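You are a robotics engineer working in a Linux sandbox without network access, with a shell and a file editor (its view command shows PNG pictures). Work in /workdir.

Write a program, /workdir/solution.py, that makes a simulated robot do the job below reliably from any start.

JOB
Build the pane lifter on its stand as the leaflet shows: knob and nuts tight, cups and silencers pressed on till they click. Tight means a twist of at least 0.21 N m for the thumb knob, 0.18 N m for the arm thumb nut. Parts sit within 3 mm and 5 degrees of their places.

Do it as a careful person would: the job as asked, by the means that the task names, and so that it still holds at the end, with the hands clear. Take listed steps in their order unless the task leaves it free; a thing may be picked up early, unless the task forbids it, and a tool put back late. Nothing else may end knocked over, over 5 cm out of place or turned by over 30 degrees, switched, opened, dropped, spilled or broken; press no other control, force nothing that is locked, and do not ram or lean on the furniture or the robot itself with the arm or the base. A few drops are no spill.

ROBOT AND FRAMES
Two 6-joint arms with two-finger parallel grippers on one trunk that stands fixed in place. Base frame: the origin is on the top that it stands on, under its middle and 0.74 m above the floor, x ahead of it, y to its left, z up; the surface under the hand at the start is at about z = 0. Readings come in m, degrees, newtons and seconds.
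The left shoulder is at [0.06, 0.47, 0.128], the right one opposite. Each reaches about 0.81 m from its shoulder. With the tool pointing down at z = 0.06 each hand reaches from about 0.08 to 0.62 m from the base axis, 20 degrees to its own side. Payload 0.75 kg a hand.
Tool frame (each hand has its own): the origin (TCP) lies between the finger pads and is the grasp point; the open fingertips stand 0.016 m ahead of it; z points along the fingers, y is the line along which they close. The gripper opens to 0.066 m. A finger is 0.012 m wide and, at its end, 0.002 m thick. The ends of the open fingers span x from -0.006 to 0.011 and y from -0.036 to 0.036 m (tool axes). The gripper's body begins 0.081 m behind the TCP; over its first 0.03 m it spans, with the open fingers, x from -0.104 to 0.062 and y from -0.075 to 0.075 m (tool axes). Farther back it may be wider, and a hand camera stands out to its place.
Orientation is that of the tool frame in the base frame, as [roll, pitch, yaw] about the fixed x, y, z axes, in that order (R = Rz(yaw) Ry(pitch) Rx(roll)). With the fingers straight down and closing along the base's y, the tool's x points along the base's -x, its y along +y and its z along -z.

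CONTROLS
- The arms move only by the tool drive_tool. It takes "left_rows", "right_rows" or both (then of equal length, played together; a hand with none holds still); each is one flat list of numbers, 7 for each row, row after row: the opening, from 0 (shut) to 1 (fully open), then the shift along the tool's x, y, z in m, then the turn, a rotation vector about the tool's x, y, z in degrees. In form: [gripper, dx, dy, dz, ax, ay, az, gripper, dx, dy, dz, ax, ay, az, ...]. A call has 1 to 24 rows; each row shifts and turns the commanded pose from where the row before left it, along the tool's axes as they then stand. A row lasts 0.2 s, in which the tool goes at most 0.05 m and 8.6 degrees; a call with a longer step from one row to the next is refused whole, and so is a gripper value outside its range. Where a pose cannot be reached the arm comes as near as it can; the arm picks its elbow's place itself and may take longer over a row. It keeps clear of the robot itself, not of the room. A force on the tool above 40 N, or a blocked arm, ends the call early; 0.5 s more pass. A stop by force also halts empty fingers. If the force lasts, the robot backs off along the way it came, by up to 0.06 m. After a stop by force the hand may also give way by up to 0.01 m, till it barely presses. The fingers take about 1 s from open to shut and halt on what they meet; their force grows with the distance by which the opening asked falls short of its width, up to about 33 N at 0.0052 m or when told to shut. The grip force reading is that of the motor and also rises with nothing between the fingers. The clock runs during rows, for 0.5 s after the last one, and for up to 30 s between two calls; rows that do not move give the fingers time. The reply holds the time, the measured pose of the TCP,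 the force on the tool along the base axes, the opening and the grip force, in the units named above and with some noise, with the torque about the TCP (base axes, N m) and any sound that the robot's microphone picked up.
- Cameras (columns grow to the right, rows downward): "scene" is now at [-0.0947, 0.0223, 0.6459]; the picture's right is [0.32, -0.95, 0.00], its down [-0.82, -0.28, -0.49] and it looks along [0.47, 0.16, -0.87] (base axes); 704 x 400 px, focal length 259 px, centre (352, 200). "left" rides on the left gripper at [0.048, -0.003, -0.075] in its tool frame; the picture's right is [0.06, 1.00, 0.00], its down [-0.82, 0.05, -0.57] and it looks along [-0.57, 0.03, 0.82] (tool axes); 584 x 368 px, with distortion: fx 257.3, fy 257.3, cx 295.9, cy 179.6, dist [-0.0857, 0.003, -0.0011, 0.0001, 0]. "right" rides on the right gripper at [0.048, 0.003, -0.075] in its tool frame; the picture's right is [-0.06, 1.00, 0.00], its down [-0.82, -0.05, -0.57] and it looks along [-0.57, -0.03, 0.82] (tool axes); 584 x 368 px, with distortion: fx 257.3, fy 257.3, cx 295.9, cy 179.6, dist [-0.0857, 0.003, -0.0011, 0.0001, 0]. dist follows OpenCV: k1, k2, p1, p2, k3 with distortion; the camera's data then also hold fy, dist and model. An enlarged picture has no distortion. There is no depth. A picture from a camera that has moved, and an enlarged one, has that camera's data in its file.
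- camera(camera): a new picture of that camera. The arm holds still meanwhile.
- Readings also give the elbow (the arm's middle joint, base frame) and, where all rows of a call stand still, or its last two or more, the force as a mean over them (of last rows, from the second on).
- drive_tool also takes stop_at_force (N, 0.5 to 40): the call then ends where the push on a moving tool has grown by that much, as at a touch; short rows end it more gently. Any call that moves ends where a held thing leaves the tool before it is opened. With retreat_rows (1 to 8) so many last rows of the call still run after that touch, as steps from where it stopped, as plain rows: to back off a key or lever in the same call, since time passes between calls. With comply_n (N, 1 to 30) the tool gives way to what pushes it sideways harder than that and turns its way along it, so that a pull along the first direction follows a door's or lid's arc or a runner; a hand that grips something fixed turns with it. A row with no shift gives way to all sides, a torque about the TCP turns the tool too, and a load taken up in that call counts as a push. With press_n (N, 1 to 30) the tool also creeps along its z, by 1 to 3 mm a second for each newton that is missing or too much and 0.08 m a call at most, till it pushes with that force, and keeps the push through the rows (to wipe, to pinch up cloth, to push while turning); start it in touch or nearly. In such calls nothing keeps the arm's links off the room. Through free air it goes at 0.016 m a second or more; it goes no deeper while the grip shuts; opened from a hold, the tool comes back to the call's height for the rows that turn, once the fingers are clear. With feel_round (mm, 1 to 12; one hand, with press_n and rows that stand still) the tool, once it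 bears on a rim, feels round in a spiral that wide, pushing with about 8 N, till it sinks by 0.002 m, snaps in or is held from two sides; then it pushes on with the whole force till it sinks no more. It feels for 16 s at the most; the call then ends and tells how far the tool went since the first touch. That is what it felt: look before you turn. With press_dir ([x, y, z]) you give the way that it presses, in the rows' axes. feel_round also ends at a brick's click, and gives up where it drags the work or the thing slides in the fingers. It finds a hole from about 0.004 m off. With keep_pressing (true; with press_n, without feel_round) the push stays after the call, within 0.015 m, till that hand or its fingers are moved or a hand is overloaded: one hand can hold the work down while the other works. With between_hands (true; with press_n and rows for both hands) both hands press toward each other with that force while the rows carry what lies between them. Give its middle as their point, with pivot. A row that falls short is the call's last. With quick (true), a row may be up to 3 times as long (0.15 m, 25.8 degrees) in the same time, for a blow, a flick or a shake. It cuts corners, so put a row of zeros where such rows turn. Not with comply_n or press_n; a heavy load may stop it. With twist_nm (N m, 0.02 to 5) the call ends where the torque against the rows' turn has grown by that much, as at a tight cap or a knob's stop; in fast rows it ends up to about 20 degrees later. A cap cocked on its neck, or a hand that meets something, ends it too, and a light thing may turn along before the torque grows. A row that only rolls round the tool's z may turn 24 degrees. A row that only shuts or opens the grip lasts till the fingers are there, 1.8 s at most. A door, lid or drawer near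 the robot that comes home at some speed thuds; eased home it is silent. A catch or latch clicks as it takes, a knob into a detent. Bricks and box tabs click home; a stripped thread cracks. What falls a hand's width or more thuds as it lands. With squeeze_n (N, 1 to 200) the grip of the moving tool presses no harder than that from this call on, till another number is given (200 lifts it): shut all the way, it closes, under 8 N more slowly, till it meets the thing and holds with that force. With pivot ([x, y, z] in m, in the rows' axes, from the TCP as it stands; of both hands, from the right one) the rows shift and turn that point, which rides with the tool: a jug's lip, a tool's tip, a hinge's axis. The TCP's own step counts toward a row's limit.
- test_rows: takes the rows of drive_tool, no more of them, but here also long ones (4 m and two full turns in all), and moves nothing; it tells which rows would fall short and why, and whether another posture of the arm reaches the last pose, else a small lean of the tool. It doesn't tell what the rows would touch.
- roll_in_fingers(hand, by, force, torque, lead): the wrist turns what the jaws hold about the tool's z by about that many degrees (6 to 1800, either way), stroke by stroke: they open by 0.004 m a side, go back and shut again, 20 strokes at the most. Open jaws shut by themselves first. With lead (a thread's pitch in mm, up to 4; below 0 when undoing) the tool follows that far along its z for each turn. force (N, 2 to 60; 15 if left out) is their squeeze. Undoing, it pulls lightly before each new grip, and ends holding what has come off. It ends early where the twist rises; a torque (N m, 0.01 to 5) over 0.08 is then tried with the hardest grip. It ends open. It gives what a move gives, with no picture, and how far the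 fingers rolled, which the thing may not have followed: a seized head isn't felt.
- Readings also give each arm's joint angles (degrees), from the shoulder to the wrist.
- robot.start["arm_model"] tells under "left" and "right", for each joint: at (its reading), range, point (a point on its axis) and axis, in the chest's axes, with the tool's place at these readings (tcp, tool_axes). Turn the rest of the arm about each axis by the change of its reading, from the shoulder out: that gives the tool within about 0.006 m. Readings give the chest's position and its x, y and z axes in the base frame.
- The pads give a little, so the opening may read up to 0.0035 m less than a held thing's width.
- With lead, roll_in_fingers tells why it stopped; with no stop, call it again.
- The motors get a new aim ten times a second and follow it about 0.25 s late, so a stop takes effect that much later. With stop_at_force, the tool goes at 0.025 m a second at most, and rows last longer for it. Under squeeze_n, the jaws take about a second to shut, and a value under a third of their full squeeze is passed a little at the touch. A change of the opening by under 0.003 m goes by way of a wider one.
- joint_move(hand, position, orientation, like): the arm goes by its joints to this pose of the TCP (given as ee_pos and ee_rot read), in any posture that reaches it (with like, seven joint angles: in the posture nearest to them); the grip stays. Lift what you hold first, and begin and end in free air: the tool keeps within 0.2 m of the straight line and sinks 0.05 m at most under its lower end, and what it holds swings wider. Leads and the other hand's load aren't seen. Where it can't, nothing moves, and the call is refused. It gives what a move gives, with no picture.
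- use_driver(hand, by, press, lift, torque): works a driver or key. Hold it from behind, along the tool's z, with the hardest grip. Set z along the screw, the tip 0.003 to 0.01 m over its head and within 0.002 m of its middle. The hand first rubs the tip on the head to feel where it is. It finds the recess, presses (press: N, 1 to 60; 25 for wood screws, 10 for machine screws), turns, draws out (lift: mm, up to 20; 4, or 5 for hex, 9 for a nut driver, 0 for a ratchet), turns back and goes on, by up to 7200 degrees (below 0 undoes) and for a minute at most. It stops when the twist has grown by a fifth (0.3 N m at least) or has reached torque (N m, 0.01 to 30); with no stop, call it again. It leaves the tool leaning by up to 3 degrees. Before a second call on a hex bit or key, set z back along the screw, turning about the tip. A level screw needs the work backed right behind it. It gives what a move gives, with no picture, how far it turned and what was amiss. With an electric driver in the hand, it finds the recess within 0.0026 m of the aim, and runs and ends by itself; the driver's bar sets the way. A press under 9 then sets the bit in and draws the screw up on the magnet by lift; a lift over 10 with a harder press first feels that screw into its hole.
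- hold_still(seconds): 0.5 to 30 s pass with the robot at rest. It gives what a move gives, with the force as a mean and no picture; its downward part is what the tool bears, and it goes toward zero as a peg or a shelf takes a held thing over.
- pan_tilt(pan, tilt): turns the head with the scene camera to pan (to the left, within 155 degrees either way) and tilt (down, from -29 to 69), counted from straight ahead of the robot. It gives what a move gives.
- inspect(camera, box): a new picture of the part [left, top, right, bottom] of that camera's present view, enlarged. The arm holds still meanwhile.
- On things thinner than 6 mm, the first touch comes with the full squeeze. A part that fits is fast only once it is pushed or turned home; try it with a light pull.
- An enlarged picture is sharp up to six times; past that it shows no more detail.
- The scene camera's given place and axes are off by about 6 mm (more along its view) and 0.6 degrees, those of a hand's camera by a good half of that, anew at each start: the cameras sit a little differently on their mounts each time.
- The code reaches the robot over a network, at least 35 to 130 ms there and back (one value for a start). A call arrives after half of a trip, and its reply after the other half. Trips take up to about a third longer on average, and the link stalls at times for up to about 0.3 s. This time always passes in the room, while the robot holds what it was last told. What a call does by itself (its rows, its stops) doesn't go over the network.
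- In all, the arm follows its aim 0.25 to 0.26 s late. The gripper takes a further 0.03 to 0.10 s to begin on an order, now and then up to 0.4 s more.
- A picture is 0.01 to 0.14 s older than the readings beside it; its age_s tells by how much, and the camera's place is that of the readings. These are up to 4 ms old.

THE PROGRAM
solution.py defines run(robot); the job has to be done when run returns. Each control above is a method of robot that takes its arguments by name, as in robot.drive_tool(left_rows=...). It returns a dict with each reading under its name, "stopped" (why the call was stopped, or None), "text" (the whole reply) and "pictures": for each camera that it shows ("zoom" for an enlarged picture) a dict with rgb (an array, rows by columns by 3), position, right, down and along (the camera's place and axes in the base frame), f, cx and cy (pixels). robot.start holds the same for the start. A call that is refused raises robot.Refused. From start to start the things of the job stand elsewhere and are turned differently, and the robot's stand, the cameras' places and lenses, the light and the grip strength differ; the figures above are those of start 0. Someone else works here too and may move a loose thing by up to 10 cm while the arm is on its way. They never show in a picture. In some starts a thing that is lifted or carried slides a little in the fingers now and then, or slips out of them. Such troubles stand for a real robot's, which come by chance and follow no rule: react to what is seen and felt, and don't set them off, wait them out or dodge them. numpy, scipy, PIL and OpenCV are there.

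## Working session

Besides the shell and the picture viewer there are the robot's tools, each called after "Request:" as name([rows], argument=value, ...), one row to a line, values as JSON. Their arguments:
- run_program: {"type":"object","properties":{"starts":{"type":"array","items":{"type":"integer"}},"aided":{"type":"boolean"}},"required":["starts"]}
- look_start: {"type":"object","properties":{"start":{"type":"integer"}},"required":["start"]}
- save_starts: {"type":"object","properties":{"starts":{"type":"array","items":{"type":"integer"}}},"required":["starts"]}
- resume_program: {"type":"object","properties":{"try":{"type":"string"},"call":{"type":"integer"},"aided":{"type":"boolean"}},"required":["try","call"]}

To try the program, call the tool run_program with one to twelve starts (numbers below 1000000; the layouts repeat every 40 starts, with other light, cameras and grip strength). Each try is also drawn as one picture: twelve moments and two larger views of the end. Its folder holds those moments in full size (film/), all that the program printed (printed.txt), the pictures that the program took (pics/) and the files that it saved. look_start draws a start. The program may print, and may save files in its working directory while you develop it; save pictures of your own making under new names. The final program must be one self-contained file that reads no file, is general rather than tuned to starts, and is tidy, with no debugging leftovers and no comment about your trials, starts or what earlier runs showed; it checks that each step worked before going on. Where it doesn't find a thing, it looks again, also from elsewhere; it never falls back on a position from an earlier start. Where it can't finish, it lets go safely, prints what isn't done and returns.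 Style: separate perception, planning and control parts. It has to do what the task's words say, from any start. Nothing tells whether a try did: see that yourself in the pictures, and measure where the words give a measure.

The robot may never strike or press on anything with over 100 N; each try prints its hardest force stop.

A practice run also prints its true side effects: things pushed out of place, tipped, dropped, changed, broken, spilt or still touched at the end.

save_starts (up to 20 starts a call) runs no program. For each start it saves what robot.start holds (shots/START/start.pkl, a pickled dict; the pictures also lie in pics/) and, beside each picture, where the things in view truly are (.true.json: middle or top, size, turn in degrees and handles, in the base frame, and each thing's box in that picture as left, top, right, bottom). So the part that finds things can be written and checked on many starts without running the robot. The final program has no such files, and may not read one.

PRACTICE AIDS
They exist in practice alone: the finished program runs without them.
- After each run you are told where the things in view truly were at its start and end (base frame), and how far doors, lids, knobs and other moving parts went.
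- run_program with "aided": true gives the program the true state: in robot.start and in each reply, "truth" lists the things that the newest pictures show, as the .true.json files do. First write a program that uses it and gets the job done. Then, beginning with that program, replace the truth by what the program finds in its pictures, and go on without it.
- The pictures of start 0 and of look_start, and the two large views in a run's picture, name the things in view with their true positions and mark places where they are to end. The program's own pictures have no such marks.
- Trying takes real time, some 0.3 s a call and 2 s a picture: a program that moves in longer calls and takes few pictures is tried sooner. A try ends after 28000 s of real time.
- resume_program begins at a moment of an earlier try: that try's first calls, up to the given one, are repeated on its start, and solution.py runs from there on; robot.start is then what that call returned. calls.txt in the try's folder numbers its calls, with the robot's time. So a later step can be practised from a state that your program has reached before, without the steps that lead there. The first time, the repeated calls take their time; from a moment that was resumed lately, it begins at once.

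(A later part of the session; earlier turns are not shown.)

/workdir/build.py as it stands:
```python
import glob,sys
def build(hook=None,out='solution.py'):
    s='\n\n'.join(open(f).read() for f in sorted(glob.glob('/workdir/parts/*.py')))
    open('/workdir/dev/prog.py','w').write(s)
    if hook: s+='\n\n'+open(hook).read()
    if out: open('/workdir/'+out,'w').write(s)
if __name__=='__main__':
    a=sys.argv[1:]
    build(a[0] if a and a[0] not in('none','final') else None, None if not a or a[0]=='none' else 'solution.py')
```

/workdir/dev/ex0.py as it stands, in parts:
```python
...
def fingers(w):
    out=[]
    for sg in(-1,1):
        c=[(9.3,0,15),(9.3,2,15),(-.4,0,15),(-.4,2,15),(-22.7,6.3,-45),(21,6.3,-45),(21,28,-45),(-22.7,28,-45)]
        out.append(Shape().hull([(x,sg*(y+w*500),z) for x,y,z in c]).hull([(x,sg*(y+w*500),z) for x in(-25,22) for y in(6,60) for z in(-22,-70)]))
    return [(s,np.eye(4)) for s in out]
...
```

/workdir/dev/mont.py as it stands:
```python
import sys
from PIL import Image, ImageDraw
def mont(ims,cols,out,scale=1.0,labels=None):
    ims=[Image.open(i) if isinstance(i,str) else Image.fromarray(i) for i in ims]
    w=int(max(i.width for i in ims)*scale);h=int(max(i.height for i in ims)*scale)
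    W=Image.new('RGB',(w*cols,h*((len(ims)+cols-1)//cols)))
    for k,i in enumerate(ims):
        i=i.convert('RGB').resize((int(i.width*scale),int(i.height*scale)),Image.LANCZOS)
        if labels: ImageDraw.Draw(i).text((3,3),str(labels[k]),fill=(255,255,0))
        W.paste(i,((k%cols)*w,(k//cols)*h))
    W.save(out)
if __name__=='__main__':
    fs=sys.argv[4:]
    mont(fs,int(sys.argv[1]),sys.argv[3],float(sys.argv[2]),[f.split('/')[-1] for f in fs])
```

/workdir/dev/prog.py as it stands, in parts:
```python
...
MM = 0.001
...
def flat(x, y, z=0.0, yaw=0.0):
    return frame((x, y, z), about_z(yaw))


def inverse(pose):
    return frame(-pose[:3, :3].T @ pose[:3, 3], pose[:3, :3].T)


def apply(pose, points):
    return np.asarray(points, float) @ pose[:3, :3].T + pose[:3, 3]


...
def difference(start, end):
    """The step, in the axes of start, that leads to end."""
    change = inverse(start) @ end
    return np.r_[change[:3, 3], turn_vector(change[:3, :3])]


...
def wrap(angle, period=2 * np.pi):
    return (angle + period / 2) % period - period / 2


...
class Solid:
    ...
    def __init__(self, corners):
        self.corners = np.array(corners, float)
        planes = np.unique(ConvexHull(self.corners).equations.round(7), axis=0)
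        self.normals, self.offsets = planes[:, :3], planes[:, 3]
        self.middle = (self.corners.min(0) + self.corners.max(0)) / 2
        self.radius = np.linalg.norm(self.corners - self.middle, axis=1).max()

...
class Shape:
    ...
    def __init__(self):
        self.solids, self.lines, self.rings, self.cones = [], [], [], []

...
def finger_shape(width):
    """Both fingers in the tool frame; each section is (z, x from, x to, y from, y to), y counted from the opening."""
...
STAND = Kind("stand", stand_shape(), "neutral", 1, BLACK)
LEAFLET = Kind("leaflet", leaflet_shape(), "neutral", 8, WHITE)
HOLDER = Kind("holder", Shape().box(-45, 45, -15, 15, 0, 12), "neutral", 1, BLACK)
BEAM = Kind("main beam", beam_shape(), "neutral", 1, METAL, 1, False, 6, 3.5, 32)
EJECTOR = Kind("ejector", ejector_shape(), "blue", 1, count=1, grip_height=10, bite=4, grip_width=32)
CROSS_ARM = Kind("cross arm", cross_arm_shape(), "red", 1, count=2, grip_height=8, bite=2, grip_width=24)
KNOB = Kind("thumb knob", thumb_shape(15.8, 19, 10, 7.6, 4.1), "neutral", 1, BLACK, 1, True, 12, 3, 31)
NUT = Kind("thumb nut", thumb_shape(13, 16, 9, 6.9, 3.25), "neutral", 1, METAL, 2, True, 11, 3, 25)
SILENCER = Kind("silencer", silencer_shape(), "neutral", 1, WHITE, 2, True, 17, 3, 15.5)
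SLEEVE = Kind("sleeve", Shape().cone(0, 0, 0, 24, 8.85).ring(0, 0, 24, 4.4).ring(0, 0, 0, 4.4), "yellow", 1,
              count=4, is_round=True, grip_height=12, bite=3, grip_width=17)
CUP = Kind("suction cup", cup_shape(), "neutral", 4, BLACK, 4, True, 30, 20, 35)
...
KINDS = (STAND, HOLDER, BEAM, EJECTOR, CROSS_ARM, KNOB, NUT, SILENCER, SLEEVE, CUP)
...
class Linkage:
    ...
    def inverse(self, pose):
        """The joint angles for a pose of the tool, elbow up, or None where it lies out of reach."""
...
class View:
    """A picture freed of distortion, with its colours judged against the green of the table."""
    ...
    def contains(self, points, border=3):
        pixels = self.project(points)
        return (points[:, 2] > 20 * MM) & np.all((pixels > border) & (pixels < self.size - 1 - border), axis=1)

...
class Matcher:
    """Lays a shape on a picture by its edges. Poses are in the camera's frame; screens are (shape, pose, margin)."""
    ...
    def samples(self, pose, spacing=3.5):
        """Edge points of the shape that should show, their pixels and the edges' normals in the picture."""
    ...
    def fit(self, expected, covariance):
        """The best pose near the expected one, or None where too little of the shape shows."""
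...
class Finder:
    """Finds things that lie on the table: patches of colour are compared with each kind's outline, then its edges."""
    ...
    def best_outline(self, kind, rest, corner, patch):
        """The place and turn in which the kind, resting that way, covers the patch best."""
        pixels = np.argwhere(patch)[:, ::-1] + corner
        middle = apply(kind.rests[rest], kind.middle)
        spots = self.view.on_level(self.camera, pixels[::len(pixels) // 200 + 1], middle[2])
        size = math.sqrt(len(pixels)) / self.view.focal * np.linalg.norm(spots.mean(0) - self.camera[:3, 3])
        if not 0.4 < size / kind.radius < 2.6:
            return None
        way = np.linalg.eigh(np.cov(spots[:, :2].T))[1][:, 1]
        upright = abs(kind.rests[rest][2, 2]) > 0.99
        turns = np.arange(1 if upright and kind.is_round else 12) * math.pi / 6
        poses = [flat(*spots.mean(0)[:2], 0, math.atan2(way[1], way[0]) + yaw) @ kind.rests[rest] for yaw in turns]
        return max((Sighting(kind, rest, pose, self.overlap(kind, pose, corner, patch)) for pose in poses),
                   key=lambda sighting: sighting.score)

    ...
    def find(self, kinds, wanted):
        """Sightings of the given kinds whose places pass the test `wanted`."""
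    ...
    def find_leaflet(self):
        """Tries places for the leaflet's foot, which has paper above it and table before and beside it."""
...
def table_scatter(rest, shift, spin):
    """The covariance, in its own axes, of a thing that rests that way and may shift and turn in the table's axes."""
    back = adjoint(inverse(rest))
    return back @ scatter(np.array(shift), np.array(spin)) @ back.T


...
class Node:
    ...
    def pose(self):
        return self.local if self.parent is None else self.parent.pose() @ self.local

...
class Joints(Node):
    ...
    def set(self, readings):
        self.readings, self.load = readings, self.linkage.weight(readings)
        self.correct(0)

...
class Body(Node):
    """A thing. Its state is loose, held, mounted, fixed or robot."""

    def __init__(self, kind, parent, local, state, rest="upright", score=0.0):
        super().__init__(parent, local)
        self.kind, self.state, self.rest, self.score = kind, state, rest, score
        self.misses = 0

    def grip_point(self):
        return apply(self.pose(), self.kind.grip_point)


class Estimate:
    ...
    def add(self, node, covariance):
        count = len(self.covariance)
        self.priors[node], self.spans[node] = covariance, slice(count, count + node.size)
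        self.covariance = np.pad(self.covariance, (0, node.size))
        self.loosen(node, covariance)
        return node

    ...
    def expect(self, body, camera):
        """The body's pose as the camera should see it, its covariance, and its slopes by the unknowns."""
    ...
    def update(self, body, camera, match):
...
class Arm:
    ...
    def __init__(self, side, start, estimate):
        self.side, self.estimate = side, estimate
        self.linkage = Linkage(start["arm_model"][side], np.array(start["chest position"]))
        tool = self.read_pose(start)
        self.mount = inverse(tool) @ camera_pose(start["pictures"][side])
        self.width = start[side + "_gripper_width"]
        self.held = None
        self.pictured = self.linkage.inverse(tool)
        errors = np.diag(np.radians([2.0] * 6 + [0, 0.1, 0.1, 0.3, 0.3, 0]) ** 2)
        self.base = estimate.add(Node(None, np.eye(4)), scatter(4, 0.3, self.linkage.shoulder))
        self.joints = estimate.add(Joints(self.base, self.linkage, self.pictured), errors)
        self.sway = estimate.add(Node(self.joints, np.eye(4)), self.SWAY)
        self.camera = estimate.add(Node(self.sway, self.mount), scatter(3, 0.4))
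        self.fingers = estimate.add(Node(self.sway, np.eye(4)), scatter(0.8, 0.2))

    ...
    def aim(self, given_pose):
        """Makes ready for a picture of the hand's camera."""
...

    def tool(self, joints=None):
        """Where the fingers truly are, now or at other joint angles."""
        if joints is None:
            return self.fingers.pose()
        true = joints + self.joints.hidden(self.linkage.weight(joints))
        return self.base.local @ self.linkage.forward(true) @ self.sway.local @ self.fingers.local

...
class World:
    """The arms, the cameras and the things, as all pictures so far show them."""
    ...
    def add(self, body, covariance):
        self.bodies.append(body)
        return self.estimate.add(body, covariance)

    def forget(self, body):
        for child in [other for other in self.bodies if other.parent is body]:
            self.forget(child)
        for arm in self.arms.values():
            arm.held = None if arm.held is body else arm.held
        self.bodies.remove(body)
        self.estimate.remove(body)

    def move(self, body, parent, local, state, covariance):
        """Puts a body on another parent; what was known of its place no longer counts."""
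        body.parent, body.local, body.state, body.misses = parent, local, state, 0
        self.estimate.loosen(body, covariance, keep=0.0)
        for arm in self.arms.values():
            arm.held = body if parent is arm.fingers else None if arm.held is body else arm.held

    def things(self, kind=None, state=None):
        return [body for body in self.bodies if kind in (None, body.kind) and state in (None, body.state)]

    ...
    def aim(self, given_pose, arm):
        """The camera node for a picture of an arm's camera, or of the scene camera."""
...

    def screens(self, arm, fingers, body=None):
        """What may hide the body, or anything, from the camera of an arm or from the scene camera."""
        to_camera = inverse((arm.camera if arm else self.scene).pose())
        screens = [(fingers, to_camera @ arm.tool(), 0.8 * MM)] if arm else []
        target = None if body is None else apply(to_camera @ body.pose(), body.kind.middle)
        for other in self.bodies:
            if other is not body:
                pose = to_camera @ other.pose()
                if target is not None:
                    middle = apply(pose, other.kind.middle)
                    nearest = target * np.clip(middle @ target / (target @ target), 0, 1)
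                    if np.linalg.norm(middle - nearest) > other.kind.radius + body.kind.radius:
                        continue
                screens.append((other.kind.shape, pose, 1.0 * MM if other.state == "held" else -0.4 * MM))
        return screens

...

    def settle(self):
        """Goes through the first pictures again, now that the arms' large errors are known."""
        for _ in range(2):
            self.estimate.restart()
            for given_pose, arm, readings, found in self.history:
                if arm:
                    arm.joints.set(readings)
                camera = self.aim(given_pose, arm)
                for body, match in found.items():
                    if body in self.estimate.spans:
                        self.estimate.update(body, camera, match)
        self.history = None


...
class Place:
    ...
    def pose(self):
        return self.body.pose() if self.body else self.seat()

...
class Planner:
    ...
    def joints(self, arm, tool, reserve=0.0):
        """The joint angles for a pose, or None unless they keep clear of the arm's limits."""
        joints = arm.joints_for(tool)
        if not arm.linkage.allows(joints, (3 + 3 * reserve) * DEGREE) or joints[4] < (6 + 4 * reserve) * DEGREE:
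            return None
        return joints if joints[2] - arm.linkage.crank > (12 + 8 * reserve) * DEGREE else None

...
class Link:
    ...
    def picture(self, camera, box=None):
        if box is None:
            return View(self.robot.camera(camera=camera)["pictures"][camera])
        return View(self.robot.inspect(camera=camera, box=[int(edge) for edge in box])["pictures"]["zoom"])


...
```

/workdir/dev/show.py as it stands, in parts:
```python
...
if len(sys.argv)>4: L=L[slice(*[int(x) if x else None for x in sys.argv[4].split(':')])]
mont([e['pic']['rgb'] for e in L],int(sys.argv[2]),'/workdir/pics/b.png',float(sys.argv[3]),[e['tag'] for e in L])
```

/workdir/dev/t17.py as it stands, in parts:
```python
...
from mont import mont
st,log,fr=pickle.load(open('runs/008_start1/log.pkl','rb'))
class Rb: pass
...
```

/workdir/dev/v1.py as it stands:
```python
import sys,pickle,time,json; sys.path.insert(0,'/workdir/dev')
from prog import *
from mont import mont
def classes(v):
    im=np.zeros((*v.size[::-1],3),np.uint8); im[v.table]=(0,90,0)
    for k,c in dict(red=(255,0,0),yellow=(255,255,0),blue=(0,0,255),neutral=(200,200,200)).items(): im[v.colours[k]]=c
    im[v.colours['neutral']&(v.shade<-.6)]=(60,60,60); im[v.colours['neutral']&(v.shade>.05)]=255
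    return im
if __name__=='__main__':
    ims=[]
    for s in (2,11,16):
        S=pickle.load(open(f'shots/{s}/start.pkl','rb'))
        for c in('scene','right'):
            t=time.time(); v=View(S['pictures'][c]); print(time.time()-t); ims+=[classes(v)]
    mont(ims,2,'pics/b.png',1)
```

Request:
run_program(starts=[0,6,8,11,15,18], aided=true)

```text
start 0: the program ran to its end; ended at 93 s after 44 calls; force stops 0; side effects: none; picture: runs/032_start0/film.png
truly, at the start (base frame, m): main beam middle [0.145, 0.222, 0.018], turned 86.0 degrees; vacuum ejector middle [0.374, 0.522, 0.011], turned 156.0 degrees; cross arm middle [0.273, 0.279, 0.025], turned 71.0 degrees; buffer sleeve middle [0.243, 0.215, 0.012], turned -53.0 degrees; buffer sleeve middle [0.187, 0.01, 0.012], turned -57.0 degrees; cross arm middle [0.416, 0.401, 0.025], turned -94.0 degrees; buffer sleeve middle [0.153, -0.116, 0.012], turned -128.0 degrees; buffer sleeve middle [0.393, -0.07, 0.012], turned 33.0 degrees; thumb knob middle [0.306, -0.303, 0.01], turned -143.0 degrees; arm thumb nut middle [0.319, -0.102, 0.008], turned -72.0 degrees; exhaust silencer middle [0.09, -0.242, 0.016], turned 66.0 degrees; bellows suction cup middle [0.282, -0.201, 0.016], turned 81.0 degrees; bellows suction cup middle [0.377, -0.208, 0.016], turned -33.0 degrees; arm thumb nut middle [0.386, -0.141, 0.008], turned 142.0 degrees; exhaust silencer middle [0.367, -0.03, 0.016], turned -77.0 degrees; bellows suction cup middle [0.634, -0.216, 0.016], turned -55.0 degrees
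truly, at the end (base frame, m): main beam middle [0.145, 0.222, 0.018], turned 86.0 degrees; vacuum ejector middle [0.374, 0.522, 0.011], turned 156.0 degrees; cross arm middle [0.273, 0.279, 0.025], turned 71.0 degrees; buffer sleeve middle [0.243, 0.215, 0.012], turned -53.0 degrees; buffer sleeve middle [0.187, 0.01, 0.012], turned -57.0 degrees; cross arm middle [0.416, 0.401, 0.025], turned -94.0 degrees; buffer sleeve middle [0.153, -0.116, 0.012], turned -128.0 degrees; buffer sleeve middle [0.393, -0.07, 0.012], turned 33.0 degrees; thumb knob middle [0.306, -0.303, 0.01], turned -143.0 degrees; arm thumb nut middle [0.319, -0.102, 0.008], turned -72.0 degrees; exhaust silencer middle [0.09, -0.242, 0.016], turned 66.0 degrees; bellows suction cup middle [0.282, -0.201, 0.016], turned 81.0 degrees; bellows suction cup middle [0.377, -0.208, 0.016], turned -33.0 degrees; arm thumb nut middle [0.386, -0.141, 0.008], turned 142.0 degrees; exhaust silencer middle [0.367, -0.03, 0.016], turned -77.0 degrees; bellows suction cup middle [0.634, -0.216, 0.016], turned -55.0 degrees
[118.79383521 109.07859759] [584.72497581 316.51306083] [3 2]
3/0.2 0/0.2 0/0.3 1/0.2 2/0.5 1/0.2 3/0.3 1/0.2 1/0.2 1/0.3 1/0.2 1/0.1 5.440562446

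start 6: the program ran to its end; ended at 92 s after 43 calls; force stops 0; side effects: none; picture: runs/032_start6/film.png
truly, at the start (base frame, m): main beam middle [0.178, 0.337, 0.018], turned 13.0 degrees; vacuum ejector middle [0.507, 0.456, 0.011], turned 162.0 degrees; cross arm middle [0.485, 0.299, 0.025], turned 154.0 degrees; buffer sleeve middle [0.471, 0.146, 0.012], turned 90.0 degrees; buffer sleeve middle [0.243, -0.146, 0.012], turned -141.0 degrees; cross arm middle [0.255, 0.247, 0.025], turned 78.0 degrees; buffer sleeve middle [0.196, -0.228, 0.012], turned -173.0 degrees; buffer sleeve middle [0.376, -0.048, 0.012], turned -172.0 degrees; thumb knob middle [0.232, 0.125, 0.01], turned -141.0 degrees; arm thumb nut middle [0.329, 0.046, 0.009], turned 65.0 degrees; exhaust silencer middle [0.183, 0.145, 0.016], turned 92.0 degrees; bellows suction cup middle [0.418, -0.114, 0.016], turned -132.0 degrees; bellows suction cup middle [0.261, -0.364, 0.016], turned 179.0 degrees; arm thumb nut middle [0.114, -0.067, 0.008], turned 133.0 degrees; exhaust silencer middle [0.48, 0.057, 0.016], turned -148.0 degrees; bellows suction cup middle [0.334, -0.138, 0.016], turned -135.0 degrees
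truly, at the end (base frame, m): main beam middle [0.178, 0.337, 0.018], turned 13.0 degrees; vacuum ejector middle [0.507, 0.456, 0.011], turned 162.0 degrees; cross arm middle [0.485, 0.299, 0.025], turned 154.0 degrees; buffer sleeve middle [0.471, 0.146, 0.012], turned 90.0 degrees; buffer sleeve middle [0.243, -0.146, 0.012], turned -141.0 degrees; cross arm middle [0.255, 0.247, 0.025], turned 78.0 degrees; buffer sleeve middle [0.196, -0.228, 0.012], turned -173.0 degrees; buffer sleeve middle [0.376, -0.048, 0.012], turned -172.0 degrees; thumb knob middle [0.232, 0.125, 0.01], turned -141.0 degrees; arm thumb nut middle [0.329, 0.046, 0.009], turned 65.0 degrees; exhaust silencer middle [0.183, 0.145, 0.016], turned 92.0 degrees; bellows suction cup middle [0.418, -0.114, 0.016], turned -132.0 degrees; bellows suction cup middle [0.261, -0.364, 0.016], turned 179.0 degrees; arm thumb nut middle [0.114, -0.067, 0.008], turned 133.0 degrees; exhaust silencer middle [0.48, 0.057, 0.016], turned -148.0 degrees; bellows suction cup middle [0.334, -0.138, 0.016], turned -135.0 degrees
[103.49813936 103.8012198 ] [598.92552333 324.47228027] [3 2]
1/0.3 1/0.2 1/0.3 1/0.4 2/0.2 0/0.2 3/0.3 1/0.1 1/0.3 1/0.2 1/0.2 2/0.2 5.352744472

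start 8: the program ran to its end; ended at 94 s after 43 calls; force stops 0; side effects: none; picture: runs/032_start8/film.png
truly, at the start (base frame, m): main beam middle [0.093, 0.277, 0.018], turned -118.0 degrees; vacuum ejector middle [0.415, 0.234, 0.011], turned -170.0 degrees; cross arm middle [0.2, 0.075, 0.025], turned 19.0 degrees; buffer sleeve middle [0.194, -0.056, 0.012], turned -117.0 degrees; buffer sleeve middle [0.309, -0.073, 0.012], turned 126.0 degrees; cross arm middle [0.322, 0.405, 0.025], turned 53.0 degrees; buffer sleeve middle [0.39, -0.392, 0.012], turned 23.0 degrees; buffer sleeve middle [0.414, -0.179, 0.012], turned 144.0 degrees; thumb knob middle [0.364, -0.219, 0.01], turned 19.0 degrees; arm thumb nut middle [0.426, 0.165, 0.008], turned -55.0 degrees; exhaust silencer middle [0.165, -0.183, 0.016], turned -37.0 degrees; bellows suction cup middle [0.308, 0.253, 0.016], turned 137.0 degrees; bellows suction cup middle [0.333, -0.014, 0.016], turned 14.0 degrees; arm thumb nut middle [0.307, -0.294, 0.008], turned -130.0 degrees; exhaust silencer middle [0.426, -0.29, 0.008], turned -89.0 degrees; bellows suction cup middle [0.123, -0.325, 0.016], turned 122.0 degrees
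truly, at the end (base frame, m): main beam middle [0.093, 0.277, 0.018], turned -118.0 degrees; vacuum ejector middle [0.415, 0.234, 0.011], turned -170.0 degrees; cross arm middle [0.2, 0.075, 0.025], turned 19.0 degrees; buffer sleeve middle [0.194, -0.056, 0.012], turned -117.0 degrees; buffer sleeve middle [0.309, -0.073, 0.012], turned 126.0 degrees; cross arm middle [0.322, 0.405, 0.025], turned 53.0 degrees; buffer sleeve middle [0.39, -0.392, 0.012], turned 23.0 degrees; buffer sleeve middle [0.414, -0.179, 0.012], turned 144.0 degrees; thumb knob middle [0.364, -0.219, 0.01], turned 19.0 degrees; arm thumb nut middle [0.426, 0.165, 0.008], turned -55.0 degrees; exhaust silencer middle [0.165, -0.183, 0.016], turned -37.0 degrees; bellows suction cup middle [0.308, 0.253, 0.016], turned 137.0 degrees; bellows suction cup middle [0.333, -0.014, 0.016], turned 14.0 degrees; arm thumb nut middle [0.307, -0.294, 0.008], turned -130.0 degrees; exhaust silencer middle [0.426, -0.29, 0.008], turned -89.0 degrees; bellows suction cup middle [0.123, -0.325, 0.016], turned 122.0 degrees
[103.84154305 102.86497432] [598.5820177  323.08151629] [3 2]
4/0.4 1/0.2 1/0.3 3/0.2 2/0.3 2/0.1 1/0.3 1/0.2 2/0.3 1/0.1 2/0.2 2/0.1 5.344372706

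start 11: the program ran to its end; ended at 88 s after 43 calls; force stops 0; side effects: none; picture: runs/032_start11/film.png
truly, at the start (base frame, m): main beam middle [0.139, -0.007, 0.018], turned -64.0 degrees; vacuum ejector middle [0.247, 0.466, 0.011], turned -107.0 degrees; cross arm middle [0.393, 0.2, 0.025], turned 103.0 degrees; buffer sleeve middle [0.263, -0.154, 0.012], turned -117.0 degrees; buffer sleeve middle [0.413, -0.343, 0.012], turned -59.0 degrees; cross arm middle [0.187, 0.313, 0.025], turned 67.0 degrees; buffer sleeve middle [0.066, -0.297, 0.012], turned 164.0 degrees; buffer sleeve middle [0.276, -0.24, 0.012], turned 116.0 degrees; thumb knob middle [0.433, -0.26, 0.01], turned -10.0 degrees; arm thumb nut middle [0.372, 0.06, 0.008], turned 47.0 degrees; exhaust silencer middle [0.368, -0.027, 0.016], turned -30.0 degrees; bellows suction cup middle [0.246, -0.327, 0.016], turned 74.0 degrees; bellows suction cup middle [0.225, -0.469, 0.016], turned 79.0 degrees; arm thumb nut middle [0.182, -0.17, 0.008], turned -77.0 degrees; exhaust silencer middle [0.13, -0.3, 0.016], turned -45.0 degrees; bellows suction cup middle [0.346, -0.129, 0.016], turned 4.0 degrees
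truly, at the end (base frame, m): main beam middle [0.139, -0.007, 0.018], turned -64.0 degrees; vacuum ejector middle [0.247, 0.466, 0.011], turned -107.0 degrees; cross arm middle [0.393, 0.2, 0.025], turned 103.0 degrees; buffer sleeve middle [0.263, -0.154, 0.012], turned -117.0 degrees; buffer sleeve middle [0.413, -0.343, 0.012], turned -59.0 degrees; cross arm middle [0.187, 0.313, 0.025], turned 67.0 degrees; buffer sleeve middle [0.066, -0.297, 0.012], turned 164.0 degrees; buffer sleeve middle [0.276, -0.24, 0.012], turned 116.0 degrees; thumb knob middle [0.433, -0.26, 0.01], turned -10.0 degrees; arm thumb nut middle [0.372, 0.06, 0.008], turned 47.0 degrees; exhaust silencer middle [0.368, -0.027, 0.016], turned -30.0 degrees; bellows suction cup middle [0.246, -0.327, 0.016], turned 74.0 degrees; bellows suction cup middle [0.225, -0.469, 0.016], turned 79.0 degrees; arm thumb nut middle [0.182, -0.17, 0.008], turned -77.0 degrees; exhaust silencer middle [0.13, -0.3, 0.016], turned -45.0 degrees; bellows suction cup middle [0.346, -0.129, 0.016], turned 4.0 degrees
[106.58451187 104.22980524] [597.1609907  322.78032606] [3 2]
2/0.2 1/0.1 1/0.3 1/0.1 1/0.3 1/0.4 2/0.3 2/0.3 1/0.3 1/0.3 3/0.3 2/0.1 5.165284214

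start 15: the program ran to its end; ended at 94 s after 47 calls; force stops 0; side effects: none; picture: runs/032_start15/film.png
truly, at the start (base frame, m): main beam middle [0.21, 0.298, 0.018], turned 110.0 degrees; vacuum ejector middle [0.442, 0.498, 0.011], turned 96.0 degrees; cross arm middle [0.656, 0.46, 0.025], turned 33.0 degrees; buffer sleeve middle [0.552, 0.058, 0.012], turned 78.0 degrees; buffer sleeve middle [0.165, 0.025, 0.012], turned 75.0 degrees; cross arm middle [0.455, 0.354, 0.025], turned -51.0 degrees; buffer sleeve middle [0.239, -0.087, 0.012], turned -107.0 degrees; buffer sleeve middle [0.484, -0.046, 0.012], turned 130.0 degrees; thumb knob middle [0.467, -0.131, 0.01], turned 30.0 degrees; arm thumb nut middle [0.601, -0.348, 0.008], turned 140.0 degrees; exhaust silencer middle [0.328, -0.25, 0.016], turned 134.0 degrees; bellows suction cup middle [0.299, -0.023, 0.016], turned -3.0 degrees; bellows suction cup middle [0.16, -0.095, 0.016], turned 63.0 degrees; arm thumb nut middle [0.369, -0.083, 0.008], turned 28.0 degrees; exhaust silencer middle [0.232, -0.266, 0.016], turned -49.0 degrees; bellows suction cup middle [0.15, -0.282, 0.016], turned 140.0 degrees
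truly, at the end (base frame, m): main beam middle [0.21, 0.298, 0.018], turned 110.0 degrees; vacuum ejector middle [0.442, 0.498, 0.011], turned 96.0 degrees; cross arm middle [0.656, 0.46, 0.025], turned 33.0 degrees; buffer sleeve middle [0.552, 0.058, 0.012], turned 78.0 degrees; buffer sleeve middle [0.165, 0.025, 0.012], turned 75.0 degrees; cross arm middle [0.455, 0.354, 0.025], turned -51.0 degrees; buffer sleeve middle [0.239, -0.087, 0.012], turned -107.0 degrees; buffer sleeve middle [0.484, -0.046, 0.012], turned 130.0 degrees; thumb knob middle [0.467, -0.131, 0.01], turned 30.0 degrees; arm thumb nut middle [0.601, -0.348, 0.008], turned 140.0 degrees; exhaust silencer middle [0.328, -0.25, 0.016], turned 134.0 degrees; bellows suction cup middle [0.299, -0.023, 0.016], turned -3.0 degrees; bellows suction cup middle [0.16, -0.095, 0.016], turned 63.0 degrees; arm thumb nut middle [0.369, -0.083, 0.008], turned 28.0 degrees; exhaust silencer middle [0.232, -0.266, 0.016], turned -49.0 degrees; bellows suction cup middle [0.15, -0.282, 0.016], turned 140.0 degrees
[54.13039212 84.09487244] [649.77473735 349.46893456] [3 3]
2/0.3 1/0.3 1/0.1 2/0.3 1/0.1 2/0.1 3/0.3 1/0.3 1/0.4 2/0.2 1/0.1 2/0.3 5.491088805

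start 18: the program ran to its end; ended at 91 s after 46 calls; force stops 0; side effects: none; picture: runs/032_start18/film.png
truly, at the start (base frame, m): main beam middle [0.372, 0.338, 0.018], turned 48.0 degrees; vacuum ejector middle [0.595, 0.211, 0.011], turned -146.0 degrees; cross arm middle [0.187, 0.153, 0.025], turned 56.0 degrees; buffer sleeve middle [0.256, -0.396, 0.012], turned 79.0 degrees; buffer sleeve middle [0.324, -0.51, 0.012], turned 122.0 degrees; cross arm middle [0.448, 0.056, 0.025], turned 11.0 degrees; buffer sleeve middle [0.579, -0.491, 0.012], turned -130.0 degrees; buffer sleeve middle [0.421, -0.325, 0.012], turned -88.0 degrees; thumb knob middle [0.172, -0.558, 0.01], turned -51.0 degrees; arm thumb nut middle [0.24, -0.094, 0.008], turned 165.0 degrees; exhaust silencer middle [0.273, -0.489, 0.016], turned 174.0 degrees; bellows suction cup middle [0.289, -0.018, 0.016], turned 165.0 degrees; bellows suction cup middle [0.397, -0.269, 0.016], turned -41.0 degrees; arm thumb nut middle [0.136, -0.255, 0.008], turned 127.0 degrees; exhaust silencer middle [0.162, -0.322, 0.016], turned 11.0 degrees; bellows suction cup middle [0.278, -0.225, 0.016], turned -141.0 degrees
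truly, at the end (base frame, m): main beam middle [0.372, 0.338, 0.018], turned 48.0 degrees; vacuum ejector middle [0.595, 0.211, 0.011], turned -146.0 degrees; cross arm middle [0.187, 0.153, 0.025], turned 56.0 degrees; buffer sleeve middle [0.256, -0.396, 0.012], turned 79.0 degrees; buffer sleeve middle [0.324, -0.51, 0.012], turned 122.0 degrees; cross arm middle [0.448, 0.056, 0.025], turned 11.0 degrees; buffer sleeve middle [0.579, -0.491, 0.012], turned -130.0 degrees; buffer sleeve middle [0.421, -0.325, 0.012], turned -88.0 degrees; thumb knob middle [0.172, -0.558, 0.01], turned -51.0 degrees; arm thumb nut middle [0.24, -0.094, 0.008], turned 165.0 degrees; exhaust silencer middle [0.273, -0.489, 0.016], turned 174.0 degrees; bellows suction cup middle [0.289, -0.018, 0.016], turned 165.0 degrees; bellows suction cup middle [0.397, -0.269, 0.016], turned -41.0 degrees; arm thumb nut middle [0.136, -0.255, 0.008], turned 127.0 degrees; exhaust silencer middle [0.162, -0.322, 0.016], turned 11.0 degrees; bellows suction cup middle [0.278, -0.225, 0.016], turned -141.0 degrees
[53.1583499  83.48587184] [649.75105767 348.75575955] [3 3]
3/0.4 1/0.3 1/0.0 1/0.2 2/0.2 1/0.2 1/0.4 1/0.1 1/0.0 1/0.3 2/0.4 1/0.1 5.408296154
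```

```bash
cd /workdir && python3 - <<'E'
p='/workdir/parts/d_world.py'; s=open(p).read()
s=s.replace('''    def __init__(self, kind, parent, local, state, rest="upright", score=0.0):
        super().__init__(parent, local)
        self.kind, self.state, self.rest, self.score = kind, state, rest, score
        self.misses = 0

    def grip_point(self):
        return apply(self.pose(), self.kind.grip_point)
''','''    def __init__(self, kind, parent, local, state, rest="upright"):
        super().__init__(parent, local)
        self.kind, self.state, self.rest = kind, state, rest
        self.score = self.detail = 0.0      # how well it was recognised, and in how many pixels to the metre

    def middle(self):
        return apply(self.pose(), self.kind.middle)

    def grip_point(self):
        return apply(self.pose(), self.kind.grip_point)
''')
s=s.replace("body.parent, body.local, body.state, body.misses = parent, local, state, 0","body.parent, body.local, body.state = parent, local, state")
a=s.index("    def screens(self"); b=s.index("    def settle(self")
s=s[:a]+'''    def screens(self, arm, without=()):
        """What may hide anything from the camera of an arm, or from the scene camera, as (shape, pose, margin)."""
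        to_camera = inverse((arm.camera if arm else self.scene).pose())
        screens = [(arm.finger_shape(), to_camera @ arm.tool(), 0.8 * MM)] if arm else []
        return screens + [(body.kind.shape, to_camera @ body.pose(), 1.0 * MM if body.state == "held" else -0.4 * MM)
                          for body in self.bodies if body not in without]

    def matcher(self, view, arm, body):
        """A matcher for the body that knows what stands before it."""
        eye = (arm.camera if arm else self.scene).pose()[:3, 3]
        ray, aside = body.middle() - eye, [body]
        for other in self.bodies:
            offset = other.middle() - eye
            nearest = ray * np.clip(offset @ ray / (ray @ ray), 0, 1)
            if np.linalg.norm(offset - nearest) > other.kind.radius + body.kind.radius:
                aside.append(other)
        return Matcher(view, body.kind.shape, self.screens(arm, aside))

    def observe(self, view, arm=None):
        """Corrects the estimate by a picture. Returns the match of each body that it shows."""
        camera = self.aim(view.given_pose, arm)
        found = {}
        if arm and arm.held is None and arm.width > 25 * MM:
            match = Matcher(view, arm.finger_shape()).fit(*self.estimate.expect(arm.fingers, camera)[:2])
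            if match and match.quality > 0.6:
                self.estimate.update(arm.fingers, camera, match)
                found[arm.fingers] = match
        for body in self.in_sight(view, arm, camera):
            matcher = self.matcher(view, arm, body)
            expected, covariance, _ = self.estimate.expect(body, camera)
            match = matcher.fit(expected, covariance)
            if self.is_shown(matcher, body.kind, match):
                self.estimate.update(body, camera, match)
                found[body] = match
            elif body.state == "loose" and np.trace(covariance[:2, :2]) < (body.kind.radius / 2) ** 2:
                if (matcher.share(view.table, expected, body.kind.core) or 0) > 0.7:
                    self.forget(body)
        if self.history is not None:
            self.history.append((view.given_pose, arm, arm and arm.readings, found))
        return found

    def in_sight(self, view, arm, camera):
        """The bodies that are worth a fit, those that fill most of the picture first."""
        to_camera, sizes = inverse(camera.pose()), {}
        for body in self.bodies:
            points = apply(to_camera @ body.pose(), body.kind.core)
            size = body.kind.radius * view.focal / np.linalg.norm(points.mean(0)) * view.contains(points).mean()
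            if body.state == "held":
                size = 1000 * (arm is not None and body is arm.held)
            if body.state != "robot" and body.kind is not LEAFLET and size > 7:
                sizes[body] = size
        return sorted(sizes, key=lambda body: -sizes[body])

    def is_shown(self, matcher, kind, match):
        if match is None or match.quality < self.GOOD:
            return False
        share = matcher.share(matcher.view.colours[kind.colour], match.pose, kind.core)
        return share is None or share > 0.4

    def discover(self, view, arm=None, kinds=KINDS):
        """Adds the things that an observed picture newly shows, and names anew the small ones that it shows better."""
        camera = arm.camera if arm else self.scene

        def detail(point):
            return view.focal / np.linalg.norm(point - camera.pose()[:3, 3])

        doubtful = [body for body in self.things(state="loose")
                    if body.kind.is_round and detail(body.middle()) > 1.25 * body.detail]
        finder = Finder(view, camera.pose(), self.screens(arm, doubtful))
        kinds = [kind for kind in kinds if kind.count or not self.things(kind)]
        for sighting in filter(None, [finder.find_leaflet()] if kinds == [LEAFLET] else finder.find(kinds, self.within_reach)):
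            kind, body = sighting.kind, None
            middle = apply(sighting.pose, kind.middle)
            for other in doubtful:
                if other in self.bodies and np.linalg.norm(other.middle() - middle) < 0.8 * max(kind.radius, other.kind.radius):
                    if (other.kind, other.rest) == (kind, sighting.rest):
                        body = other
                    else:
                        self.forget(other)
            if body is None:
                body = Body(kind, None, sighting.pose, "loose" if kind.count else "fixed", sighting.rest)
                self.add(body, table_scatter(kind.rests[body.rest], *self.ON_TABLE))
                self.estimate.update(body, camera, sighting.match)
                if self.history is not None:
                    self.history[-1][3][body] = sighting.match
            body.score, body.detail = sighting.score, detail(middle)

'''+s[b:]
s=s.replace('''    def tool(self, joints=None):
''','''    def finger_shape(self):
        return finger_shape(round(self.width, 4))

    def tool(self, joints=None):
''')
open(p,'w').write(s)
p='/workdir/parts/c_vision.py'; s=open(p).read()
s=s.replace('''        poses = [flat(*spots.mean(0)[:2], 0, math.atan2(way[1], way[0]) + yaw) @ kind.rests[rest] for yaw in turns]
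''','''        turns = turns + math.atan2(way[1], way[0])
        if kind is STAND:
            turns = wrap(turns, math.pi)      # its label faces the robot
        poses = [flat(*spots.mean(0)[:2], 0, yaw) @ kind.rests[rest] for yaw in turns]
''')
open(p,'w').write(s)
E
cat > dev/ov.py <<'E'
import sys,pickle,time,json,glob; sys.path.insert(0,'/workdir/dev')
from prog import *
from mont import mont
np.set_printoptions(precision=1,suppress=True,linewidth=200)
def overlay(W,v,arm=None,found=None,k=1):
    im=cv2.resize(v.rgb,None,fx=k,fy=k,interpolation=cv2.INTER_CUBIC); cam=arm.camera if arm else W.scene; C=inverse(cam.pose())
    items=[(b,W.matcher(v,arm,b)) for b in W.bodies]+([(arm.fingers,Matcher(v,arm.finger_shape()))] if arm else [])
    for b,m in items:
        u=m.samples(C@b.pose(),4)[1]
        ok=found is None or b in found
        for x in u: im[int((x[1]+.5)*k),int((x[0]+.5)*k)]=(255,0,255) if ok else (0,255,255)
        if len(u) and isinstance(b,Body) and b.state!='robot':
            p=(u.mean(0)*k+[12,-8]).astype(int); t=b.kind.name.split()[-1][:3]+('' if b.rest=='upright' else '-'+b.rest[:2])+(' %.2f'%found[b].quality if found and b in found else '')
            cv2.putText(im,t,tuple(p.tolist()),cv2.FONT_HERSHEY_SIMPLEX,.35,(255,255,0),1)
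    return im
NAMES={'main beam':BEAM,'vacuum ejector':EJECTOR,'cross arm':CROSS_ARM,'buffer sleeve':SLEEVE,'thumb knob':KNOB,'arm thumb nut':NUT,'exhaust silencer':SILENCER,'bellows suction cup':CUP}
def score(W,truth):
    out=[]; used=set(); errs=[]
    for t in truth:
        k=NAMES.get(t['name'])
        if k is None: continue
        c=np.array(t['centre']); bs=[b for b in W.things(state='loose') if np.linalg.norm((b.middle()-c)[:2])<.025]
        if not bs: out.append(f"miss {k.name} {c[:2]*1000}"); continue
        b=min(bs,key=lambda b:np.linalg.norm(b.middle()-c)); used.add(b)
        if b.kind is not k or (b.rest!='upright')!=(t['tilt']>30): out.append(f"wrong {k.name}->{b.kind.name},{b.rest} {b.score:.2f} {c[:2]*1000}")
        else: errs.append(np.linalg.norm((b.middle()-c)[:2])*1000)
    out+=[f'false {b.kind.name},{b.rest} {b.score:.2f} {b.middle()[:2]*1000}' for b in W.things(state='loose') if b not in used]
    return f'n{len(errs)} err {np.mean(errs):.1f}/{np.max(errs):.1f} minscore {min(b.score for b in used):.2f} '+'; '.join(out)
E
cat > dev/v3.py <<'E'
from ov import *
def replay(path,show=None):
    S,log=pickle.load(open(path+'/log.pkl','rb')); W=World(S); ims=[]
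    truth={}
    for _,_,r in log:
        for t in r.get('truth',[]): truth[(t['name'],round(t['centre'][0],2),round(t['centre'][1],2))]=t
    truth=list(truth.values()); t0=time.time(); last='scene'
    for i,(tag,st,r) in enumerate(log):
        v=View(r['pictures'][tag]); arm=W.arms.get(tag)
        if arm:
            if last=='zoom': print('  scene',f'{time.time()-t0:.1f}s',score(W,truth),[b.kind.name for b in W.things(state='fixed')])
            arm.joints.set(st[0]); arm.width=st[1]
        f=W.observe(v,arm); last=tag
        if tag=='scene': W.discover(v,kinds=[LEAFLET]); W.discover(v,kinds=[STAND]); W.discover(v,kinds=[BEAM,EJECTOR,CROSS_ARM,HOLDER])
        else: W.discover(v,arm)
        if show is not None and i in show: ims.append(overlay(W,v,arm,f))
    print('  hands',f'{time.time()-t0:.1f}s',score(W,truth)); W.settle(); print('  settle',score(W,truth))
    for a in W.arms.values(): print('   ',np.degrees(a.joints.errors[:6]),np.degrees(a.joints.errors[7:11])*10,difference(np.eye(4),a.fingers.local)*([1000]*3+[57.3]*3),difference(a.mount,a.camera.local)*([1000]*3+[57.3]*3))
    return W,ims
if __name__=='__main__':
    for s in sys.argv[1].split(','):
        print(s); W,ims=replay(f'/workdir/runs/032_start{s}',eval(sys.argv[2]) if len(sys.argv)>2 else None)
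        if ims: mont(ims,2,'/workdir/pics/b.png',1)
E
python3 build.py; python3 dev/v3.py 0,6,8,11,15,18
```

```text
0
  scene 24.9s n7 err 6.0/8.1 minscore 0.96 wrong cross arm->cross arm,lying 0.96 [273. 279.]; wrong cross arm->cross arm,lying 0.97 [416. 401.]; wrong thumb knob->thumb knob,inverted 1.33 [ 306. -303.]; wrong thumb nut->thumb nut,edge 1.06 [ 319. -102.]; wrong silencer->silencer,inverted 1.09 [  90. -242.]; miss suction cup [ 377. -208.]; wrong thumb nut->thumb nut,lying 1.09 [ 386. -141.]; wrong silencer->silencer,inverted 1.19 [367. -30.]; wrong suction cup->thumb knob,lying 1.10 [ 634. -216.]; false thumb knob,upright 1.08 [ 416.4 -289.6]; false thumb knob,upright 1.05 [ 446.6 -376.9] ['leaflet', 'stand', 'holder']
  hands 51.4s n7 err 7.0/9.5 minscore 0.96 wrong cross arm->cross arm,lying 0.96 [273. 279.]; wrong cross arm->cross arm,lying 0.97 [416. 401.]; wrong thumb knob->thumb knob,inverted 1.33 [ 306. -303.]; wrong thumb nut->thumb nut,edge 1.06 [ 319. -102.]; miss silencer [  90. -242.]; miss suction cup [ 377. -208.]; wrong thumb nut->thumb nut,lying 1.09 [ 386. -141.]; miss silencer [367. -30.]; wrong suction cup->thumb knob,lying 1.10 [ 634. -216.]; false thumb knob,upright 1.08 [ 415.2 -291.3]; false thumb knob,upright 1.05 [ 445.3 -378.6]
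  settle n7 err 6.6/8.7 minscore 0.96 wrong cross arm->cross arm,lying 0.96 [273. 279.]; wrong cross arm->cross arm,lying 0.97 [416. 401.]; wrong thumb knob->thumb knob,inverted 1.33 [ 306. -303.]; wrong thumb nut->thumb nut,edge 1.06 [ 319. -102.]; miss silencer [  90. -242.]; miss suction cup [ 377. -208.]; wrong thumb nut->thumb nut,lying 1.09 [ 386. -141.]; miss silencer [367. -30.]; wrong suction cup->thumb knob,lying 1.10 [ 634. -216.]; false thumb knob,upright 1.08 [ 416.3 -291.6]; false thumb knob,upright 1.05 [ 446.5 -379. ]
    [-0.   1.3 -0.4 -1.   1.4 -0.2] [-1.2 -0.1 -0.  -0. ] [-0.9  0.8  0.1  0.2  0.1  0. ] [ 2.5  3.  -0.4  0.2  0.1 -0.1]
    [-1.4 -0.1  0.8  3.1  1.4  2. ] [-0.2 -0.4  0.2 -1.3] [-0.3 -0.1  0.2 -0.   0.1  0. ] [ 1.2  1.5  3.3 -0.   0.3  0.2]
6
  scene 22.4s n10 err 2.3/3.1 minscore 0.99 wrong cross arm->cross arm,lying 1.01 [485. 299.]; wrong thumb knob->thumb knob,lying 1.23 [232. 125.]; wrong thumb nut->thumb nut,inverted 0.99 [329.  46.]; wrong silencer->silencer,inverted 1.32 [183. 145.]; wrong suction cup->suction cup,lying 1.09 [ 261. -364.]; wrong thumb nut->thumb nut,inverted 1.20 [114. -67.]; false suction cup,lying 1.11 [ 345.9 -326.6] ['leaflet', 'stand', 'holder']
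  hands 55.6s n9 err 3.4/4.7 minscore 0.95 wrong cross arm->cross arm,lying 1.01 [485. 299.]; wrong thumb knob->thumb knob,lying 1.23 [232. 125.]; wrong thumb nut->thumb nut,inverted 0.99 [329.  46.]; miss silencer [183. 145.]; wrong suction cup->suction cup,lying 1.09 [ 261. -364.]; miss thumb nut [114. -67.]; wrong silencer->silencer,lying 0.95 [480.  57.]; false suction cup,lying 1.11 [ 342.9 -327. ]; false thumb nut,upright 0.96 [ 242.  -353.7]
  settle n9 err 3.1/4.3 minscore 0.95 wrong cross arm->cross arm,lying 1.01 [485. 299.]; wrong thumb knob->thumb knob,lying 1.23 [232. 125.]; wrong thumb nut->thumb nut,inverted 0.99 [329.  46.]; miss silencer [183. 145.]; wrong suction cup->suction cup,lying 1.09 [ 261. -364.]; miss thumb nut [114. -67.]; wrong silencer->silencer,lying 0.95 [480.  57.]; false suction cup,lying 1.11 [ 342.5 -325.7]; false thumb nut,upright 0.96 [ 241.5 -352.6]
    [ 1.3 -1.   0.8 -5.3 -1.8 -1.6] [ 0.4 -0.2  0.6 -2.3] [-1.5  1.1  0.2  0.2 -0.1  0. ] [-2.7  0.9  2.7 -0.2 -0.  -0.3]
    [-0.2 -0.6  0.8 -0.7  0.6  2.3] [ 0.5  0.   0.1 -0.1] [ 0.1 -0.5  0.4 -0.  -0.1 -0. ] [-0.5  0.6 -2.9  0.  -0.1  0.2]
8
  scene 18.6s n11 err 8.9/13.2 minscore 1.01 wrong cross arm->cross arm,lying 1.01 [200.  75.]; wrong thumb knob->thumb knob,inverted 1.34 [ 364. -219.]; wrong thumb nut->silencer,lying 1.01 [426. 165.]; wrong silencer->silencer,inverted 1.06 [ 165. -183.]; wrong suction cup->suction cup,lying 1.14 [333. -14.]; false suction cup,upright 1.49 [ 345.8 -134.8] ['leaflet', 'stand', 'holder']
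  hands 44.5s n11 err 7.9/13.4 minscore 1.01 wrong cross arm->cross arm,lying 1.01 [200.  75.]; wrong thumb knob->thumb knob,inverted 1.34 [ 364. -219.]; wrong thumb nut->silencer,lying 1.01 [426. 165.]; miss silencer [ 165. -183.]; wrong suction cup->suction cup,lying 1.14 [333. -14.]; false suction cup,upright 1.49 [ 344.2 -137.2]
  settle n11 err 8.7/13.1 minscore 1.01 wrong cross arm->cross arm,lying 1.01 [200.  75.]; wrong thumb knob->thumb knob,inverted 1.34 [ 364. -219.]; wrong thumb nut->silencer,lying 1.01 [426. 165.]; miss silencer [ 165. -183.]; wrong suction cup->suction cup,lying 1.14 [333. -14.]; false suction cup,upright 1.49 [ 344.  -140.2]
    [-0.9 -0.5 -0.7  1.7  0.4 -2.5] [ 1.1 -0.   0.  -1.1] [ 0.2 -0.   0.7  0.1 -0.1 -0. ] [-1.7  1.3 -5.8  0.  -0.1 -0.1]
    [-1.3  1.4 -0.6  3.1  0.9  0.9] [-0.8  0.3 -0.5  0.8] [-1.1 -0.7 -1.  -0.2 -0.2 -0. ] [4.8 1.1 2.1 0.1 0.5 0.5]
11
  scene 16.0s n8 err 8.2/9.4 minscore 0.98 wrong ejector->ejector,lying 1.15 [247. 466.]; wrong cross arm->cross arm,lying 1.09 [187. 313.]; wrong thumb knob->thumb knob,edge 1.22 [ 433. -260.]; wrong thumb nut->thumb nut,edge 0.98 [372.  60.]; wrong silencer->silencer,inverted 1.17 [368. -27.]; wrong suction cup->suction cup,lying 1.03 [ 225. -469.]; wrong thumb nut->thumb nut,edge 1.09 [ 182. -170.]; wrong silencer->silencer,inverted 0.99 [ 130. -300.]; false suction cup,lying 1.04 [ 323.2 -464.6] ['leaflet', 'stand', 'holder']
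  hands 37.1s n8 err 6.8/7.3 minscore 0.98 wrong ejector->ejector,lying 1.15 [247. 466.]; wrong cross arm->cross arm,lying 1.09 [187. 313.]; wrong thumb knob->thumb knob,edge 1.22 [ 433. -260.]; wrong thumb nut->thumb nut,edge 0.98 [372.  60.]; wrong silencer->silencer,lying 1.17 [368. -27.]; wrong suction cup->suction cup,lying 1.03 [ 225. -469.]; wrong thumb nut->thumb nut,edge 1.09 [ 182. -170.]; miss silencer [ 130. -300.]; false suction cup,lying 1.04 [ 324.8 -463.2]
  settle n8 err 8.0/8.6 minscore 0.98 wrong ejector->ejector,lying 1.15 [247. 466.]; wrong cross arm->cross arm,lying 1.09 [187. 313.]; wrong thumb knob->thumb knob,edge 1.22 [ 433. -260.]; wrong thumb nut->thumb nut,edge 0.98 [372.  60.]; wrong silencer->silencer,lying 1.17 [368. -27.]; wrong suction cup->suction cup,lying 1.03 [ 225. -469.]; wrong thumb nut->thumb nut,edge 1.09 [ 182. -170.]; miss silencer [ 130. -300.]; false suction cup,lying 1.04 [ 323.2 -463.9]
    [ 0.6 -1.1  0.3 -2.   1.2  2.1] [ 1.2 -0.  -0.1 -2.2] [-0.   0.3  0.2 -0.  -0.1  0.1] [0.6 1.9 3.9 0.  0.6 0. ]
    [ 0.2  1.7 -1.  -0.6  0.3  0.6] [-0.7 -0.3 -0.7 -4. ] [-1.5 -0.5  0.7 -0.1 -0.1 -0. ] [ 0.4 -1.9 -7.9  0.1 -0.4 -0. ]
15
  scene 16.7s n11 err 13.7/15.9 minscore 1.07 wrong main beam->main beam,lying 1.31 [210. 298.]; wrong sleeve->sleeve,lying 1.38 [552.  58.]; wrong thumb knob->thumb knob,inverted 1.33 [ 467. -131.]; miss thumb nut [ 601. -348.]; wrong silencer->silencer,inverted 1.07 [ 232. -266.]; false suction cup,lying 1.03 [ 559.8 -276.6] ['leaflet', 'stand', 'holder']
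  hands 33.0s n10 err 8.6/10.0 minscore 1.09 wrong main beam->main beam,lying 1.31 [210. 298.]; wrong sleeve->sleeve,lying 1.38 [552.  58.]; wrong thumb knob->thumb knob,inverted 1.33 [ 467. -131.]; miss thumb nut [ 601. -348.]; wrong silencer->silencer,inverted 1.32 [ 328. -250.]; miss silencer [ 232. -266.]; false suction cup,lying 1.03 [ 565.6 -278.2]
  settle n10 err 10.2/13.2 minscore 1.09 wrong main beam->main beam,lying 1.31 [210. 298.]; wrong sleeve->sleeve,lying 1.38 [552.  58.]; wrong thumb knob->thumb knob,inverted 1.33 [ 467. -131.]; miss thumb nut [ 601. -348.]; wrong silencer->silencer,inverted 1.32 [ 328. -250.]; miss silencer [ 232. -266.]; false suction cup,lying 1.03 [ 565.9 -274.9]
    [ 1.  -0.4  0.4 -2.6 -0.4  0.8] [ 0.3 -0.  -0.1  1. ] [-0.4  0.5 -0.1  0.1  0.2  0.1] [-1.9  2.8  5.3  0.2  0.3 -0. ]
    [-0.2 -0.   0.5  1.9 -0.4  0.4] [-0.2 -0.3 -0.3 -1.1] [-1.1 -0.8  0.7 -0.1  0.1  0. ] [-1.5  2.5  0.3 -0.2 -0.1 -0. ]
18
  scene 19.1s n6 err 5.8/6.6 minscore 1.01 wrong ejector->ejector,lying 1.18 [595. 211.]; wrong sleeve->sleeve,lying 1.38 [ 324. -510.]; wrong cross arm->cross arm,lying 1.11 [448.  56.]; wrong sleeve->sleeve,lying 1.34 [ 579. -491.]; wrong sleeve->sleeve,lying 1.25 [ 421. -325.]; wrong thumb nut->thumb nut,edge 1.03 [240. -94.]; miss silencer [ 273. -489.]; wrong suction cup->suction cup,lying 1.06 [ 397. -269.]; wrong thumb nut->thumb nut,edge 1.06 [ 136. -255.]; wrong silencer->silencer,inverted 1.01 [ 162. -322.]; false suction cup,lying 1.07 [ 461.7 -417. ] ['leaflet', 'stand', 'holder']
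  hands 36.7s n6 err 3.6/4.4 minscore 1.03 wrong ejector->ejector,lying 1.18 [595. 211.]; wrong sleeve->sleeve,lying 1.38 [ 324. -510.]; wrong cross arm->cross arm,lying 1.11 [448.  56.]; wrong sleeve->sleeve,lying 1.34 [ 579. -491.]; wrong sleeve->sleeve,lying 1.25 [ 421. -325.]; wrong thumb nut->thumb nut,edge 1.03 [240. -94.]; miss silencer [ 273. -489.]; wrong suction cup->suction cup,lying 1.06 [ 397. -269.]; wrong thumb nut->thumb nut,edge 1.06 [ 136. -255.]; miss silencer [ 162. -322.]; false suction cup,lying 1.07 [ 460.2 -412.3]
  settle n6 err 5.4/6.3 minscore 1.03 wrong ejector->ejector,lying 1.18 [595. 211.]; wrong sleeve->sleeve,lying 1.38 [ 324. -510.]; wrong cross arm->cross arm,lying 1.11 [448.  56.]; wrong sleeve->sleeve,lying 1.34 [ 579. -491.]; wrong sleeve->sleeve,lying 1.25 [ 421. -325.]; wrong thumb nut->thumb nut,edge 1.03 [240. -94.]; miss silencer [ 273. -489.]; wrong suction cup->suction cup,lying 1.06 [ 397. -269.]; wrong thumb nut->thumb nut,edge 1.06 [ 136. -255.]; miss silencer [ 162. -322.]; false suction cup,lying 1.07 [ 460.  -409.6]
    [ 0.3  0.4  0.5 -0.1 -0.9  3.2] [-0.2 -0.4  0.3 -3.8] [ 0.8  0.9  0.2  0.2 -0.2  0.1] [ 0.5  0.8  1.5  0.1  0.2 -0. ]
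    [-0.7 -0.5  0.1  3.  -0.6 -1.3] [ 0.6 -0.2 -0.1 -3.5] [-0.9 -1.2  0.5 -0.1 -0.   0. ] [-0.8 -0.8 -4.7 -0.4 -0.  -0. ]
```

```bash
cd /workdir && python3 - <<'E'
import sys; sys.path.insert(0,'/workdir/dev')
from ov import *
from v1 import classes
S,log=pickle.load(open('/workdir/runs/032_start0/log.pkl','rb'))
ims=[]
for i in (2,3,17):
    v=View(log[i][2]['pictures'][log[i][0]]); ims+=[v.rgb,classes(v)]
mont(ims,2,'/workdir/pics/b.png',1)
E
```

```text
(no output)
```

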